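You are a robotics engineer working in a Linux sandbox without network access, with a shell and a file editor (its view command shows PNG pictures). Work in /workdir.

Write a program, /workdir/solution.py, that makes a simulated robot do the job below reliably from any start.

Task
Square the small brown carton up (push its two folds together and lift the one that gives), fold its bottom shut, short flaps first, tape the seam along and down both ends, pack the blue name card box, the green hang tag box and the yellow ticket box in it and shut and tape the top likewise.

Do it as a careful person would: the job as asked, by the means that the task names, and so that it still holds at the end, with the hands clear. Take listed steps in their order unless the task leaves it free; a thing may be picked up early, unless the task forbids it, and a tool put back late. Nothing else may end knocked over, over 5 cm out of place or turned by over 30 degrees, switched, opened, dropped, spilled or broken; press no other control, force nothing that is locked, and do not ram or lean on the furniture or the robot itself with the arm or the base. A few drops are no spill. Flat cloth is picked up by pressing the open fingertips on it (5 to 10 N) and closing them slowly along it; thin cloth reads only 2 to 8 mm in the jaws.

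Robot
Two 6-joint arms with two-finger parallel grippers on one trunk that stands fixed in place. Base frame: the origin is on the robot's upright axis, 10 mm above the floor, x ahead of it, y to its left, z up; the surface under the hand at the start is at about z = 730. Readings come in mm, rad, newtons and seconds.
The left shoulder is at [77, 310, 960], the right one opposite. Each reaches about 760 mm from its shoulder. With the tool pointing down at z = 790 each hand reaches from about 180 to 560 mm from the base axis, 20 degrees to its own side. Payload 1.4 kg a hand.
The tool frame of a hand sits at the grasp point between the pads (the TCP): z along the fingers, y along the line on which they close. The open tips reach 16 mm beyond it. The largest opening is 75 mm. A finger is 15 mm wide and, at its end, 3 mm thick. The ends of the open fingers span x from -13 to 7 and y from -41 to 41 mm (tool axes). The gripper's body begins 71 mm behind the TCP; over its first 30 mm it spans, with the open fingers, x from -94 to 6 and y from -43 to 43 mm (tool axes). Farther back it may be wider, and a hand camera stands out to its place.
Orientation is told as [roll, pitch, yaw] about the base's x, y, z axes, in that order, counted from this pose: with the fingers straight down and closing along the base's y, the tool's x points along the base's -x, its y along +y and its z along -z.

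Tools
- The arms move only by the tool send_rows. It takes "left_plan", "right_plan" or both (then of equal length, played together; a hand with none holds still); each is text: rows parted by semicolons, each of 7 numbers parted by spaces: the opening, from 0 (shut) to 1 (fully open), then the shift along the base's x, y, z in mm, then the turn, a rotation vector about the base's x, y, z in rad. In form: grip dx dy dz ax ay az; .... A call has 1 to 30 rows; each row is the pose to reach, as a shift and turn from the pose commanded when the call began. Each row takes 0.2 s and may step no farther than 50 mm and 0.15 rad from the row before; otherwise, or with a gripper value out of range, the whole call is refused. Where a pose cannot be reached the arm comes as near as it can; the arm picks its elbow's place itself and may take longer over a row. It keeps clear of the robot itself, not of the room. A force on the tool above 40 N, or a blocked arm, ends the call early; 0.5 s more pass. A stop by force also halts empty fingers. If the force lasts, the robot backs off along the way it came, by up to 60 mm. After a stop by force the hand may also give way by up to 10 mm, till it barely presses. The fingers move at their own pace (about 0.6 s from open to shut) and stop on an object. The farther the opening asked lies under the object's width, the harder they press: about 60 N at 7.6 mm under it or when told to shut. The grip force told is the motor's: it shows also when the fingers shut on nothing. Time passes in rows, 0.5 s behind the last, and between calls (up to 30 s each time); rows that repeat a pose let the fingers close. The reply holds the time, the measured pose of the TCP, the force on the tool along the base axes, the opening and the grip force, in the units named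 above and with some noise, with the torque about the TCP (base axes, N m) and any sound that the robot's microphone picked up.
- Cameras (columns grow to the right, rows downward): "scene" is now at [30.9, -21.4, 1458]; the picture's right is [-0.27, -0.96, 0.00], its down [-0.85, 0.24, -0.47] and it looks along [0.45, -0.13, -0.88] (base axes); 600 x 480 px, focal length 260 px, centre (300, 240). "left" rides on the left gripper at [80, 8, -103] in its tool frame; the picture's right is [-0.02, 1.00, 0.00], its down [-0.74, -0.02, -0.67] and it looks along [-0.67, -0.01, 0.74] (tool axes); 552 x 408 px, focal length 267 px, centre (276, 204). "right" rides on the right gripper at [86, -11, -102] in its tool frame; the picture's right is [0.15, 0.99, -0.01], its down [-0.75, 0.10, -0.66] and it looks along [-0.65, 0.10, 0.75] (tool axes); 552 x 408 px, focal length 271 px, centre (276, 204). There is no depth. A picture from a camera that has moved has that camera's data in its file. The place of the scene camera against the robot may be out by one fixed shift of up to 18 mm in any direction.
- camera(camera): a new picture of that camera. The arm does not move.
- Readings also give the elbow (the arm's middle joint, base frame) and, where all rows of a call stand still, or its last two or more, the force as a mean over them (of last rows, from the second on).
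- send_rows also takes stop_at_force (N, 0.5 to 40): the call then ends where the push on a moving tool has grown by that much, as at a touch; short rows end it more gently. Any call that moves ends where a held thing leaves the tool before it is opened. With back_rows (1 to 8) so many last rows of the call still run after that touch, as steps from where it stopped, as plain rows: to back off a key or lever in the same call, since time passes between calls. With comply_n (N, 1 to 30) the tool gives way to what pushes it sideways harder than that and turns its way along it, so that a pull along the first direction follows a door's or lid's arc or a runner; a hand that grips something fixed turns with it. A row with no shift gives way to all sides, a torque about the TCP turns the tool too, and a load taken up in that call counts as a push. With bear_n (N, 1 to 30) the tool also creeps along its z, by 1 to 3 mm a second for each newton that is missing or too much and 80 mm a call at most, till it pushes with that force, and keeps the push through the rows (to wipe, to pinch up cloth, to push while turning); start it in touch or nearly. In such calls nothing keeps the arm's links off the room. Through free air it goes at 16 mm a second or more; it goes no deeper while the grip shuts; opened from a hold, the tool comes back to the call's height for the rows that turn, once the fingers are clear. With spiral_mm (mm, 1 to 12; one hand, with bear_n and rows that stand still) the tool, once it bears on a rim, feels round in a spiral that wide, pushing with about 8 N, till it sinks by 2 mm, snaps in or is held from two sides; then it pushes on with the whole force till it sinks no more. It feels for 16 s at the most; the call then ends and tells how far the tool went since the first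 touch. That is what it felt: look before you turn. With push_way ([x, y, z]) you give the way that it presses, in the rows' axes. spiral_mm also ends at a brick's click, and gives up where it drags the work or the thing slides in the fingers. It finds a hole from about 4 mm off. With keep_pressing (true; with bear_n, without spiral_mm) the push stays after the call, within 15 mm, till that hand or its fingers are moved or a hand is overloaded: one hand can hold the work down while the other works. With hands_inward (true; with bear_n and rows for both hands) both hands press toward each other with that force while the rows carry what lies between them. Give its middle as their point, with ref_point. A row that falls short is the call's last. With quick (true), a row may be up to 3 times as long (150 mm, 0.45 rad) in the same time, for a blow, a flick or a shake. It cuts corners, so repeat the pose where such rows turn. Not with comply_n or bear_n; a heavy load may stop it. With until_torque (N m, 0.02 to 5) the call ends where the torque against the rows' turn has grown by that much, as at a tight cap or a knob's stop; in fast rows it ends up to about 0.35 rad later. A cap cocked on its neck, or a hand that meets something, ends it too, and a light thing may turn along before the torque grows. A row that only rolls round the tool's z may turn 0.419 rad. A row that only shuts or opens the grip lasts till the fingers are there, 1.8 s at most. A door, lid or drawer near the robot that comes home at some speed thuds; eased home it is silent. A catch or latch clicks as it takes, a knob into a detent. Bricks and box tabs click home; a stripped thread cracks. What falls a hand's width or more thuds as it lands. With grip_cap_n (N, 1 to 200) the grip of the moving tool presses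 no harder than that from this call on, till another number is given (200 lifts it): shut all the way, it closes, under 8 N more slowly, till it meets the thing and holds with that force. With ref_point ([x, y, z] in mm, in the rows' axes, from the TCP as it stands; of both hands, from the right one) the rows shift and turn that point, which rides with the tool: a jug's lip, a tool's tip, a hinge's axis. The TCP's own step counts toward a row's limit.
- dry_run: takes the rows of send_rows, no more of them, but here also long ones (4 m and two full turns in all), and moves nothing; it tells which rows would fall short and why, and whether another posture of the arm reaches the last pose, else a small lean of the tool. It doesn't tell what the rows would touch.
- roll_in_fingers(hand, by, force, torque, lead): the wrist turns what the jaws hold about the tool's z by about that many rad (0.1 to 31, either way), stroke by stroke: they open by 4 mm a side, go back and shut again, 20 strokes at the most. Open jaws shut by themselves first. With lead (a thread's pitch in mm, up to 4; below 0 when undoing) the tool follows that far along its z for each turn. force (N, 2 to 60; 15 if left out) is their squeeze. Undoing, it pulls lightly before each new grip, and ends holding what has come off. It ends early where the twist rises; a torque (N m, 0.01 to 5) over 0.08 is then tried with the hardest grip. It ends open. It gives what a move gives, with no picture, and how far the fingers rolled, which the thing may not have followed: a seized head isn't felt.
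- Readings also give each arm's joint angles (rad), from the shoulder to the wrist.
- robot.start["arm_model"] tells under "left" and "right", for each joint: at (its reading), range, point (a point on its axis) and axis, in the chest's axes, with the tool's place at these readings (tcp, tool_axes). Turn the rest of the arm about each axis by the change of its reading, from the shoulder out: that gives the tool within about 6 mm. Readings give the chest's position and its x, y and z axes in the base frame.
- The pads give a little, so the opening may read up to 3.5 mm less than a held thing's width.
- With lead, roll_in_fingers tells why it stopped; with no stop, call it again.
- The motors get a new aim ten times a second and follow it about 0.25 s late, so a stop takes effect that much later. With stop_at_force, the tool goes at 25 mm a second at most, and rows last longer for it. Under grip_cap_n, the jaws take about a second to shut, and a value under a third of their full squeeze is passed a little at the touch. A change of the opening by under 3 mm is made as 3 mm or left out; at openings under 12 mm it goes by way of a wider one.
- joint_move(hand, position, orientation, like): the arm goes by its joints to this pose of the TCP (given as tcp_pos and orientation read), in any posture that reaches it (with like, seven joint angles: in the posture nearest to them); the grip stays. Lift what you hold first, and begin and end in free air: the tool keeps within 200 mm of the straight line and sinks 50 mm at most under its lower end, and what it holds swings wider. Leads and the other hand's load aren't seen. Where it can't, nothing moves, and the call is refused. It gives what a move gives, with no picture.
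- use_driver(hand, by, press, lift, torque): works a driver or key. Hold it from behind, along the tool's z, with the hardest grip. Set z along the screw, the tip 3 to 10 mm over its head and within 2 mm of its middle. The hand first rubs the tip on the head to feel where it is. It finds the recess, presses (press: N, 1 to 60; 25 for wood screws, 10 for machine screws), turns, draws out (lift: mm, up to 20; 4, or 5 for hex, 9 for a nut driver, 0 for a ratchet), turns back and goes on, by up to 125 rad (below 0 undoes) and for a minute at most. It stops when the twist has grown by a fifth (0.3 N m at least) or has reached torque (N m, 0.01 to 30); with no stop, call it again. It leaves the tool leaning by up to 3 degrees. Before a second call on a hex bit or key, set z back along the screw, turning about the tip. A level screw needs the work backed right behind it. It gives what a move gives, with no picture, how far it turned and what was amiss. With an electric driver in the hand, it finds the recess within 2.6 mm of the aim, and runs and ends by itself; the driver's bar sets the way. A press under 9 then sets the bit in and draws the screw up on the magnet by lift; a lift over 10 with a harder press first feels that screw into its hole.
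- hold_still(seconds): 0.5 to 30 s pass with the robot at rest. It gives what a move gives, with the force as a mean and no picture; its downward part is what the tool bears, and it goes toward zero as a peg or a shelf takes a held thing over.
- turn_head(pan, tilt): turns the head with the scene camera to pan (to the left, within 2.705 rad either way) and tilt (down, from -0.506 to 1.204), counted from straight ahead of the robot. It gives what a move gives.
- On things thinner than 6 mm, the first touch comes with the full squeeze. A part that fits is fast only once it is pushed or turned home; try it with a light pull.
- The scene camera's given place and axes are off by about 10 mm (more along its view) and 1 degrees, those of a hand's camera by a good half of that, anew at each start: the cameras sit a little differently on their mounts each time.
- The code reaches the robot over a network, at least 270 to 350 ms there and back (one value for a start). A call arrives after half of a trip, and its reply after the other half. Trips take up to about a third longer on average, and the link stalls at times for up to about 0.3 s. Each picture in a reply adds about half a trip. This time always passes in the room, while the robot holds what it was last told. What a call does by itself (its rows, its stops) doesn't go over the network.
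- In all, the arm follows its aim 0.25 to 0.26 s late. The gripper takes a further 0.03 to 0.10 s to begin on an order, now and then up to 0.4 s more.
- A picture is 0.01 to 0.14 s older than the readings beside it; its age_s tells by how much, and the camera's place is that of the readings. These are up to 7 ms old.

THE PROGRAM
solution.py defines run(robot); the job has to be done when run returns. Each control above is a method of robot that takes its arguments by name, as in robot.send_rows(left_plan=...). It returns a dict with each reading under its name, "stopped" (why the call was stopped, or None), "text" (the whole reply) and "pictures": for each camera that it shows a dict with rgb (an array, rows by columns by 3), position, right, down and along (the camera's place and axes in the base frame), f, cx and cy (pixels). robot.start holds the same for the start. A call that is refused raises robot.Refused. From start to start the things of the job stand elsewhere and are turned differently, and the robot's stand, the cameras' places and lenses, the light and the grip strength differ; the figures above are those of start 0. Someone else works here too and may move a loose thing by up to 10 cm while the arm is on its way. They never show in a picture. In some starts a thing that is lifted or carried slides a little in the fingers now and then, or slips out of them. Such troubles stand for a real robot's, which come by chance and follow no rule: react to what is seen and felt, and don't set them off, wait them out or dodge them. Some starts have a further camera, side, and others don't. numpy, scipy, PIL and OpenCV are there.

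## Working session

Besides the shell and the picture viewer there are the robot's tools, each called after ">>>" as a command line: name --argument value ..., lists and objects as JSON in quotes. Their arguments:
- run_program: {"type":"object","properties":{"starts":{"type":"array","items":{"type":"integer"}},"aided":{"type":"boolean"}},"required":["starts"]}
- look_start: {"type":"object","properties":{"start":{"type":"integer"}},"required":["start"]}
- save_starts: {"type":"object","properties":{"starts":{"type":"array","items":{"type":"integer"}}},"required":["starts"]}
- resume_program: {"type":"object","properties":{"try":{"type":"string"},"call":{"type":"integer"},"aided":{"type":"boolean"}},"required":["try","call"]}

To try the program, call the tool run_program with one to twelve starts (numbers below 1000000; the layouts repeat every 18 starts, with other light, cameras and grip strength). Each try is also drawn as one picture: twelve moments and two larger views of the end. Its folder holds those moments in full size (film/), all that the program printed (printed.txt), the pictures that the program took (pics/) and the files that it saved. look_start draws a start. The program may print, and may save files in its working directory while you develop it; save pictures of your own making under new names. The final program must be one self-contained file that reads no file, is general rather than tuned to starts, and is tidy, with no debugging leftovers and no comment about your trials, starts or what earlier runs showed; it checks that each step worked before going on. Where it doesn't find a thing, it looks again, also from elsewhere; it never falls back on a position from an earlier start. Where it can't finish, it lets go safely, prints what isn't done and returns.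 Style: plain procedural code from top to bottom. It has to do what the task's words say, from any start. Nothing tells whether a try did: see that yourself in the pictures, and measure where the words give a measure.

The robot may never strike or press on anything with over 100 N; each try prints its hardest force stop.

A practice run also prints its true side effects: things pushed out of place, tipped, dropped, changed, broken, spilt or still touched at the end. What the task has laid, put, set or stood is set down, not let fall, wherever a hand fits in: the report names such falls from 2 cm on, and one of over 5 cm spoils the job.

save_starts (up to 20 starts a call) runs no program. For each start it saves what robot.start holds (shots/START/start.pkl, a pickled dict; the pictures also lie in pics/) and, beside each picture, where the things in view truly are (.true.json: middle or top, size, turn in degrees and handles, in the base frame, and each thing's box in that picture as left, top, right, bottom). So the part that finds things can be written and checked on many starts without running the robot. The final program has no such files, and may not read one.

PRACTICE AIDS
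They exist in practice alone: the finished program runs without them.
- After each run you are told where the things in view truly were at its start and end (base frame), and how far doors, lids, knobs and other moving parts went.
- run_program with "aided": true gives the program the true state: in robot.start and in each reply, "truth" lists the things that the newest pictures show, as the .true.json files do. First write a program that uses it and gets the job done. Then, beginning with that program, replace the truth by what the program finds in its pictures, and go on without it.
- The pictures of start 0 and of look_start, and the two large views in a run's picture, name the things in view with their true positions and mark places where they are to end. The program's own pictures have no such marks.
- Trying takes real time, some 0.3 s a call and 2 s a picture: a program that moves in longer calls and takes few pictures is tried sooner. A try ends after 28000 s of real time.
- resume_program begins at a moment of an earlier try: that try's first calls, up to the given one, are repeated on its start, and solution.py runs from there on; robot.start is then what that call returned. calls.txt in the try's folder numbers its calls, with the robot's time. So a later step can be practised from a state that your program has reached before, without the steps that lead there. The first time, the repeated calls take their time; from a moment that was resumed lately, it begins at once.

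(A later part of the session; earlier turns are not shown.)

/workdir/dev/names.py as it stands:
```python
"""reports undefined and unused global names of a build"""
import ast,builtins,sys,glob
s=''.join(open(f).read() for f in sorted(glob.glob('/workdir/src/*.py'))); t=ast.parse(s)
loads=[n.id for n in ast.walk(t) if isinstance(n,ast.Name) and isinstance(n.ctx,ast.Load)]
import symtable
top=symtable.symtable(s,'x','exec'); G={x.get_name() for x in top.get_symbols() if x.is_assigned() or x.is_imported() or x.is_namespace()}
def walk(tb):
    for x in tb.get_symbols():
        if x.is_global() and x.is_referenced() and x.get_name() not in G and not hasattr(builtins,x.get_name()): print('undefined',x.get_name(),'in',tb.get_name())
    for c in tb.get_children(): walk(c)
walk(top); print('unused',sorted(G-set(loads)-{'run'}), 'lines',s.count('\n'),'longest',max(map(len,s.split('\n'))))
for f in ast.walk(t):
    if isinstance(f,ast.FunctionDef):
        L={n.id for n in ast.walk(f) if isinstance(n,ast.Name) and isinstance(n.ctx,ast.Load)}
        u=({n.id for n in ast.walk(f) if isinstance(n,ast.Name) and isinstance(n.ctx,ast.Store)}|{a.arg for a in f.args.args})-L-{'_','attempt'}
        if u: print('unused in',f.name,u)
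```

```bash
cd /workdir; ls; ls src dev | head -150; wc -l src/*.py; python3 dev/names.py; cat dev/b.sh
```

```text
dev
pics
runs
shots
solution.py
src
start0
dev:
aik.py
at.py
b.sh
dbg.py
dry.py
e0.py
e1.py
e10.py
e11.py
e12.py
e13.py
e14.py
e15.py
e16.py
e17.py
e18.py
e19.py
e2.py
e20.py
e21.py
e22.py
e23.py
e24.py
e25.py
e26.py
e27.py
e28.py
e29.py
e3.py
e30.py
e31.py
e32.py
e33.py
e34.py
e35.py
e36.py
e37.py
e38.py
e39.py
e4.py
e40.py
e41.py
e42.py
e43.py
e44.py
e45.py
e46.py
e47.py
e48.py
e49.py
e5.py
e50.py
e51.py
e6.py
e7.py
e8.py
e9.py
ed.py
fake.py
fit1.py
fit2.py
fit3.py
fit4.py
fit5.py
full.py
kin.py
m1.png
m2.png
mont.py
mot0.py
names.py
o.sh
off.py
old_fold.py
old_stand.py
old_turn.py
plot.py
q5.npy
s1.py
s10.py
s11.py
s12.py
s13.py
s14.py
s15.py
s2.py
s20.py
s21.py
s22.py
s23.py
s24.py
s25.py
s26.py
s27.py
s28.py
s29.py
s3.py
s30.py
s31.py
s32.py
s33.py
s34.py
s35.py
s36.py
s37.py
s38.py
s39.py
s4.py
s40.py
s41.py
s42.py
s43.py
s44.py
s45.py
s46.py
s5.py
s6.py
s7.py
s8.py
s9.py
show.sh
src_100
src_106
t.sh
t0.txt
t1.py
t1.txt
t10.py
t11.py
t12.py
t13.py
t14.py
t2.py
t20.py
t3.py
t4.py
t5.py
t6.py
t7.py
t8.py
t9.py
tops.py
x_seam.py

src:
a_motion.py
b_room.py
c_sight.py
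   324 src/a_motion.py
   299 src/b_room.py
   537 src/c_sight.py
   202 src/d_survey.py
   151 src/e_boxes.py
   169 src/f_square.py
   123 src/g_turn.py
   211 src/h_fold.py
   418 src/i_tape.py
    63 src/j_pack.py
    32 src/k_places.py
    67 src/m_run.py
  2596 total
unused [] lines 2596 longest 136
#!/bin/bash
# usage: b.sh eN [state.pkl ...]  -> solution.py (experiment build); with several states the one nearest in time is taken
cd /workdir
cat src/[a-y]_*.py dev/dbg.py > solution.py
e=$1; shift
if [ -n "$1" ]; then python3 - "$@" >> solution.py <<'P'
import zlib,base64,pickle,sys
B=[open(f,'rb').read() for f in sys.argv[1:]]; print('BLOB=',[base64.b64encode(zlib.compress(b)) for b in B])
for f,b in zip(sys.argv[1:],B): sys.stderr.write('%s: resume at call %d\n'%(f,pickle.loads(b)['calls']))
P
fi
cat dev/$e.py >> solution.py
python3 -m py_compile solution.py && rm -rf __pycache__
```

```bash
cd /workdir; cp -r src dev/src_111; dev/b.sh full; cat src/m_run.py; cat dev/dbg.py; cat dev/full.py
```

```text
# ---------------------------------------------------------------- the job

def stand_up():
    bring_carton(S.folding, BOTTOM_UP)


def turn_over():
    bring_carton(S.folding, TOP_UP)
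    inspect_carton("left")


STEPS = [("finding the things", survey),
         ("making room", make_room),
         ("laying the flat carton ready", slide_flat_carton),
         ("squaring the carton up", square_up),
         ("standing it bottom up", stand_up),
         ("folding the short bottom flaps", fold_short_flaps),
         ("folding the long bottom flaps", crease_long_flaps),
         ("taping the bottom", shut_and_tape),
         ("putting the tape gun aside", put_gun_aside),
         ("turning the carton over", turn_over),
         *((f"packing the {name}", partial(pack, name)) for name in BOX_COLOURS),
         ("folding the short top flaps", fold_short_flaps),
         ("folding the long top flaps", crease_long_flaps),
         ("taping the top", shut_and_tape),
         ("putting the tape gun back", put_gun_back)]


def look_afresh():
    """After trouble: long flaps that were held shut may have sprung open, and things may lie elsewhere."""
    sprung = [with_flaps(S.carton, upper_end(), [0, 2], 50)] if flap_angle(0) > 80 else []
    empty = all(name in S.things for name in BOX_COLOURS)
    locate_carton([S.carton, *sprung, *(other_stances(S.carton) if empty else [])], shear=0.04)
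    view = look("scene")
    for name in ("tape gun", *BOX_COLOURS):
        note(view, name)


def carry_out(name, step):
    """Does one step, and begins it anew after trouble. Tells whether it got done."""
    for attempt in range(4):
        try:
            if attempt:
                free_hands()
            if attempt and step is not survey:
                look_afresh()
            step()
            return True
        except Exception as trouble:
            print(f"Trouble with {name}: {trouble}")
    return False


def run(robot):
    wake(robot)
    learn_cameras()
    expect_room()
    for number, (name, step) in enumerate(STEPS):
        if not carry_out(name, step):
            with suppress(Exception):
                free_hands()
                if "tape gun" in S.lifted:
                    put_gun_back()
            print("Not done: " + ", ".join(name for name, _ in STEPS[number:]))
            return
    print("The carton is packed, and taped at the bottom and the top.")

# ---- debug layer (development only)
import builtins, pickle, copy, sys, time as _time
np.set_printoptions(precision=2,suppress=True,linewidth=200)
_f=open('out.txt','w'); VERB=[0]; CALLS=[0]
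import traceback
def print(*a):
    if a and str(a[0]).startswith('Trouble'):
        e=sys.exc_info()[1]; a=('TROUBLE',CALLS[0],repr(e),'<'.join('%s:%d'%(x.name,x.lineno) for x in traceback.extract_tb(e.__traceback__)[::-1] if x.name!='g'),' '.join(LINE)); LINE.clear(); save('trouble%d'%CALLS[0]); pic('scene')
    builtins.print(*a,file=_f,flush=True)
def I(v): return '['+' '.join('%.0f'%x for x in np.ravel(v))+']'
class Spy:
    def __init__(s,r): s.r=r; s.start=r.start; s.Refused=r.Refused; s.truth=r.start.get('truth')
    def __getattr__(s,n):
        def f(**k):
            try: o=getattr(s.r,n)(**k)
            except s.Refused as e: print('REFUSED',n,e); raise
            finally: CALLS[0]+=1
            s.truth=o.get('truth',s.truth)
            if n=='joint_move': print('RELAX',CALLS[0],k['hand'],caller())
            return o
        return f
def caller():
    f=sys._getframe(2); o=[]
    while f and len(o)<2:
        if f.f_code.co_name not in('move','play','<module>','g','<genexpr>','relax','go'): o.append(f.f_code.co_name)
        f=f.f_back
    return '<'.join(o)
def things():
    T=S.robot.truth; return (T['things'] if isinstance(T,dict) else T) or []
def truth(name):
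    for t in things():
        if t['name']==name: return t
def pic(c): return S.robot.camera(camera=c)['pictures'][c]
def state():
    o=[]
    for t in things():
        n=t['name']
        if 'now' in t and 'carton' in n:
            if abs(t['now'])>1.5 and n[-4:]=='flap' and not (abs(t['now']-90)<1.5 and 'bottom' in n and S.carton.taped): o.append(''.join(w[0] for w in n.split()[3:5])+'=%.0f'%t['now'])
            elif n.endswith('back wall'): o.append('sh=%.0f'%(180-t['now']))
            elif n.endswith('left wall'): o.append('sh=%.0f'%t['now'])
        elif n=='small brown carton': o.append('C%s y%.0f t%.0f'%(I(t['centre']),t['yaw'],t['tilt']))
    return ' '.join(sorted(set(o)))
def angles(tag='',*cams):
    for c in cams if S.robot.truth else (): pic(c)
    print('##',CALLS[0],tag,state())
def hook(name,after=None,before=None):
    f=globals()[name]
    def g(*a,**k):
        if before: before(*a,**k)
        r=f(*a,**k)
        if after: after(r,*a,**k)
        return r
    globals()[name]=g
def _(ok,paths,**o):
    ex=[l for l in S.last_text.split('\n') if not l.startswith(('left_','right_','time_s','chest','head','left joints','right joints')) and 'stops so far' not in l and l.strip('heard: ip,')]
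    if not ok or ex: print('NOTE',CALLS[0],caller(),[x.replace('approached as far as the arm can','').replace('the commanded pose is now the measured one','').replace('(the readings are from after the stop)','') for x in ex],*[I(joints_for(h,*S.arm[h].command)/DEG) for h in paths if not ok])
    for h,p in paths.items():
        g=p[-1]; m=[np.minimum(q-LOW,HIGH-q) for q in (posture(h,x)-S.arm[h].offset for x in p)]; m=np.min(m,0)
        if m.min()<0.01: print('LIMIT',CALLS[0],caller(),h,I(m/DEG))
        if VERB[0]: print('  ',CALLS[0],h[0],I(g.place),'err',(where(h,g.point)-g.place).round(1),'F',I(felt(h)))
hook('play',_)
def save(tag):
    pickle.dump({k:v for k,v in vars(S).items() if k not in('robot',)}|{'calls':CALLS[0]},open('state_%s.pkl'%tag,'wb'))
def restore(robot,blob):
    import base64,zlib
    D=[pickle.loads(zlib.decompress(base64.b64decode(b))) for b in blob]; t=robot.hold_still(seconds=0.5)['time_s'] if len(D)>1 else 0
    d=min(D,key=lambda d: abs(t-2-d['now']['time_s'])); CALLS[0]+=d.pop('calls'); vars(S).update(d); S.robot=robot; S.heard=""
    [vars(c).setdefault('cast',1) for c in S.camera.values()]; vars(S).setdefault('lifted',{'tape gun'} if getattr(S,'gun_moved',0) else set()); vars(S).setdefault('maybe_table',(S.inland>0)|(S.inland>-60)&(MAP[...,0]<225)); vars(S).setdefault('gun_yaw',getattr(S,'gun_home',S.gun)[2]); [vars(a).setdefault('unsure',False) for a in S.arm.values()]; vars(S).setdefault('doubted',NONE); vars(S).setdefault('grip',TAPING_GRIP); vars(S.arm['left']).setdefault('widths',(45,68)); vars(S.arm['right']).setdefault('widths',(15,28))
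    [setattr(S,k,np.r_[d[k],0][:4]) for k in ('gun','gun_home') if k in d]
    if isinstance(getattr(S,'taping',0),Record): S.taping.swivel=0; S.taping=[S.taping,choose_taping_place(98)]
def steps(first=None,last=99):
    for i,(n,f) in list(enumerate(STEPS))[getattr(S,'step',0) if first is None else first:last+1]:
        S.step=i; save('%02d'%i); print('STEP',i,n,'call',CALLS[0],'t',S.now['time_s'],'cpu %.0f'%_time.process_time())
        if not carry_out(n,f): raise Failed(n)
    S.step=i+1; save('%02d'%S.step); print('DONE','call',CALLS[0],'t',S.now['time_s'])
def run(robot):
    import traceback
    robot=Spy(robot); _s=robot.send_rows
    def send_rows(**k): o=_s(**k); S.last_text=o['text']; return o
    robot.send_rows=send_rows
    try:
        if 'BLOB' in globals(): restore(robot,BLOB)
        else: wake(robot); learn_cameras(); expect_room()
        main(robot)
    except Exception as e:
        print('FAILED',CALLS[0],repr(e),'<'.join('%s:%d'%(x.name,x.lineno) for x in traceback.extract_tb(e.__traceback__)[::-1] if x.name!='g')); save('crash')
        for c in ('scene','left','right'): pic(c)
        angles('crash '+' '.join(LINE))
_easiest=easiest
def easiest(hand,plans,*t):
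    plans=list(plans); p=_easiest(hand,plans,*t); e=ease(hand,p,obstacles(*t))
    if e<8: print('   easiest',caller(),hand,'%.0f'%e)
    return p
def snap(tag,v,c):
    im=cv2.resize(v.rgb.astype(np.uint8),None,fx=2,fy=2,interpolation=cv2.INTER_CUBIC)
    for s in panels(c):
        for p in project(v,corners(s)): cv2.circle(im,tuple(np.round(p*2+.5).astype(int)),1,(255,0,0),-1)
    x,y=(2*project(v,c.place+(S.table+100)*Z)).astype(int)
    cv2.imwrite('see_%03d_%s.png'%(CALLS[0],tag),im[max(0,y-170):y+170,max(0,x-220):x+220,::-1])
SEEN={}
hook('look',lambda v,n: SEEN.__setitem__(n,v))
def stance_name(c): return [n for n in ('LYING','BOTTOM_UP','ON_END','TOP_UP') if np.allclose(globals()[n],c.stance)]
def _(c,*a,**k):
    print('SEE',CALLS[0],*stance_name(c),I(c.place[:2]),'yaw %.0f sh %.0f'%(c.yaw/DEG,c.shear/DEG),'%.2f'%refit_carton([SEEN['scene']],c,radii=(2,))[1],I(c.flaps[upper_end()]/DEG) if 'flaps' in k else '','|',state()); snap('c',SEEN['scene'],c)
hook('locate_carton',_)
hook('inspect_carton',lambda v,h: print('INSPECT',I(S.carton.place[:2]),I(carton_values(S.carton)[2:]/DEG),'|',state(),inside()))
def inside():
    c=truth('small brown carton inside')
    if not c: return ''
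    a=heading(wrap(c['yaw']*DEG+np.pi/2,np.pi)); A=np.c_[a,cross(Z,a),Z]; o=np.array(c.get('centre',c.get('top')))
    return ' '.join('%s%s y%.0f t%.0f'%(n[0],I((t['centre']-o)@A),wrap(t['yaw']-c['yaw'],180),t['tilt']) for n in BOX_COLOURS for t in [truth(n)] if t and n not in S.things)
SHARE=[0]
hook('fit',lambda r,*a,**k: SHARE.__setitem__(0,r[1]))
def _(ok,v,n,rough):
    t=truth(n); k=S.things.get(n); p,y=(S.gun[:2],S.gun[2]) if ok and n=='tape gun' else (k[0].middle[:2],bearing(k[0].R[:,0])) if ok else (rough[:2],rough[2]) if rough is not None else (np.zeros(2),0)
    t=t or truth('red '+n)
    if v.name!='scene' or not ok: print('  meas',CALLS[0],v.name[0],n.split()[0],'ok' if ok else 'NO','%.2f'%SHARE[0],I(p),'%.0f'%(y/DEG),*(['off',I(p-t['centre'][:2]),'%.0f'%wrap(y/DEG-t['yaw'],180),'t%.0f'%t['tilt']] if t else []))
hook('measure',_)
hook('calibrate',lambda r,*a: print('CAL %.2f'%r,'table %.1f'%S.table,*[I(S.arm[h].offset/DEG*10)+I(S.arm[h].shift) for h in HANDS]))
hook('choose_taping_place',lambda s,h: print('T',I(s.place[:2]),I([s.yaw/DEG,s.swivel/DEG])))
hook('drag_box',before=lambda n,s: print('DRAG',CALLS[0],n,I(S.things[n][0].middle[:2]),I(s.middle[:2])))
hook('take_box',lambda r,n,g: print('TAKE',CALLS[0],n.split()[0],r,S.now['left_width']))
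hook('pick_gun',lambda r,g: (print('GUN',CALLS[0],g,S.now['right_width']),save('gun%d'%S.step)))
hook('seen_inside',lambda r,v,n: print('INSIDE',n,r))
for _n in ('search','sweep_box','swing_gun','haul_gun','lay_gun_flat','spread_long_flaps','tip_on_end','raise_fold','carry_carton','bend_long_flap'): hook(_n,before=lambda *a,n=_n: print(n.upper(),CALLS[0]))
def _(r,paths,**k): angles('pushed %s %s'%(r,' '.join(I(where(h,S.arm[h].goal.point)-S.arm[h].goal.place)+I(felt(h)) for h in paths)),'scene')
hook('push_through',_)
hook('hold_long_flaps',lambda r: save('held%d'%S.step))
def felt(hand):
    """force that the tip exerts, from joint deflection (friction not removed)"""
    q=read_joints(hand); L=chain(hand,q); tau=(joints_for(hand,*S.arm[hand].command)-q)*STIFFNESS; p=L[0]+L[1]@S.arm[hand].goal.point
    J=np.array([torques(L,e,p) for e in np.eye(3)]).T; w=1/((FRICTION+LOAD_FRICTION*np.abs(own_weight(L)))*STIFFNESS)
    return np.linalg.lstsq(J*w[:,None],tau*w,rcond=None)[0]
def gun_slip():
    t=truth('red tape gun'); p,R=true_pose('right')
    return I((t['centre']-(p+R@(S.held.roller-S.held.axes@ROLLER)))) if t else ''
LINE=[]
def rep(tag):
    A=np.column_stack([S.seam.way,cross(Z,S.seam.way),Z]); o=S.carton.place+(S.table+SEAM_HEIGHT[upper_end()])*Z
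    LINE.append(tag+','.join('%.0f'%x for x in ((where('right',S.held.roller)-o)@A)[::2])+S.heard.replace('heard: ','').replace(', ','').replace('rip','R').replace('snap','S'))
def flush(tag): print('  '+tag,CALLS[0],' '.join(LINE),'|',state(),gun_slip()); LINE.clear()
hook('roll',lambda r,*t,**k: k.get('force',6)>0 and rep('f' if k.get('force',6)<3 else ''))
hook('cut_tape',lambda r,t: flush('cut'))
hook('land',lambda r,*a: flush('land %s'%r)); hook('tape_top',lambda r,*a: flush('top'))
hook('shut_and_tape',lambda r: S.robot.truth and ends()); STEPS=[(n,globals().get(getattr(f,'__name__',''),f)) for n,f in STEPS]
def ends():
    c=S.carton; u=heading(wrap(c.yaw,np.pi)); h=165 if upper_end()==BOTTOM else 98; ims=[]
    for sgn in (1,-1):
        t=c.place+sgn*113*u+(S.table+h-20)*Z; solids=obstacles(); oa=laden_at('right')
        def goal(v): 
            R=chain('left',[-0.5,0,np.pi/2,*v[:3]])[1]; d=unit(R@S.camera['left'].axes@[v[3],v[4],1]); return aim(t-v[5]*d,R,OPEN,point=S.camera['left'].place),d
        def score(v):
            g,d=goal(v); q=posture('left',g); return min(0,joint_margin(q)-0.1)*10+min(0,clearance('left',q,OPEN,solids,oa)-25)/10-sgn*d@u+min(0,-d[2]-0.5)*2
        v=best_by_trial(score,[0,-1.4,-2,-.8,-.6,130],[2.6,1.4,2,.8,-.1,260]); g,d=goal(v); print(d,score(v))
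        travel(left=goal_at('left',posture('left',g),OPEN)); w=look('left'); side=cross(Z,u)
        for o,a,n in ((t+20*Z-sgn*125*u,sgn*u,125),(t+20*Z,-Z,100)):
            A,B=np.meshgrid(np.arange(0,n,.4),np.arange(-60,60,.4)); im=sample(w.rgb,project(w,o+A[...,None]*a+B[...,None]*side)); ims.append(im*170/np.percentile(im,95))
    cv2.imwrite('ends_%d.png'%CALLS[0],np.clip(np.hstack([ims[1][:,::-1],ims[0][:,::-1],ims[2],ims[3]]),0,255).astype(np.uint8)[...,::-1]); park('left')
def _(r,c,hinge,a):
    v=SEEN['scene']; u=heading(c.yaw); o=carton_with(c,shear=a,place=hinge-(LENGTH-WIDTH*np.cos(a))/2*u); t=carton_with(o,shear=FLAT,stance=turn(-a*WIDTH/(LENGTH+WIDTH)*Y)@LYING)
    print('GIVES',CALLS[0],r,'%.2f %.2f'%(refit_carton([v],o,leeway(0.03))[1],refit_carton([v],t)[1]),'span %.1f'%np.linalg.norm(where('left')-where('right',TIP+[0,-12,0])),'z',I([where('left')[2]-S.table,where('right',TIP+[0,-12,0])[2]-hinge[2]]),state())
hook('fold_gives',_)
hook('check_carton',lambda r: SHARE[0]<0.3 and print('  check',CALLS[0],caller().split('<')[-1],'%.2f'%SHARE[0]))
hook('taped_share',lambda r: print('TAPED %.2f'%r))
def true_rot():
    t=truth('red tape gun')
    if not t: return ''
    G=true_pose('right')[1]@S.held.axes; h=np.array(t['handles'][0])-t['centre']; a=np.zeros(3)
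    def res(a): g=G@turn(a*DEG); return np.r_[wrap(bearing(g[:,0])/DEG-t['yaw'],180)/0.3,(np.arccos(g[2,2])/DEG-t['tilt'])/.3,(g@[-94,-17,0]-h)/.5]
    for _ in range(4): a=a-np.linalg.lstsq(np.column_stack([(res(a+.01*e)-res(a))/.01 for e in np.eye(3)]),res(a),rcond=None)[0]
    return I(a)
FITTED=[0]; hook('fit',lambda r,*a,**k: FITTED.__setitem__(0,r[0]))
hook('see_gun_in_hand',lambda r: LINE.append('<%s %.1f %.2f %s>'%(I(FITTED[0][:3]),FITTED[0][3]/DEG,SHARE[0],true_rot())))
def main(robot): steps()
```

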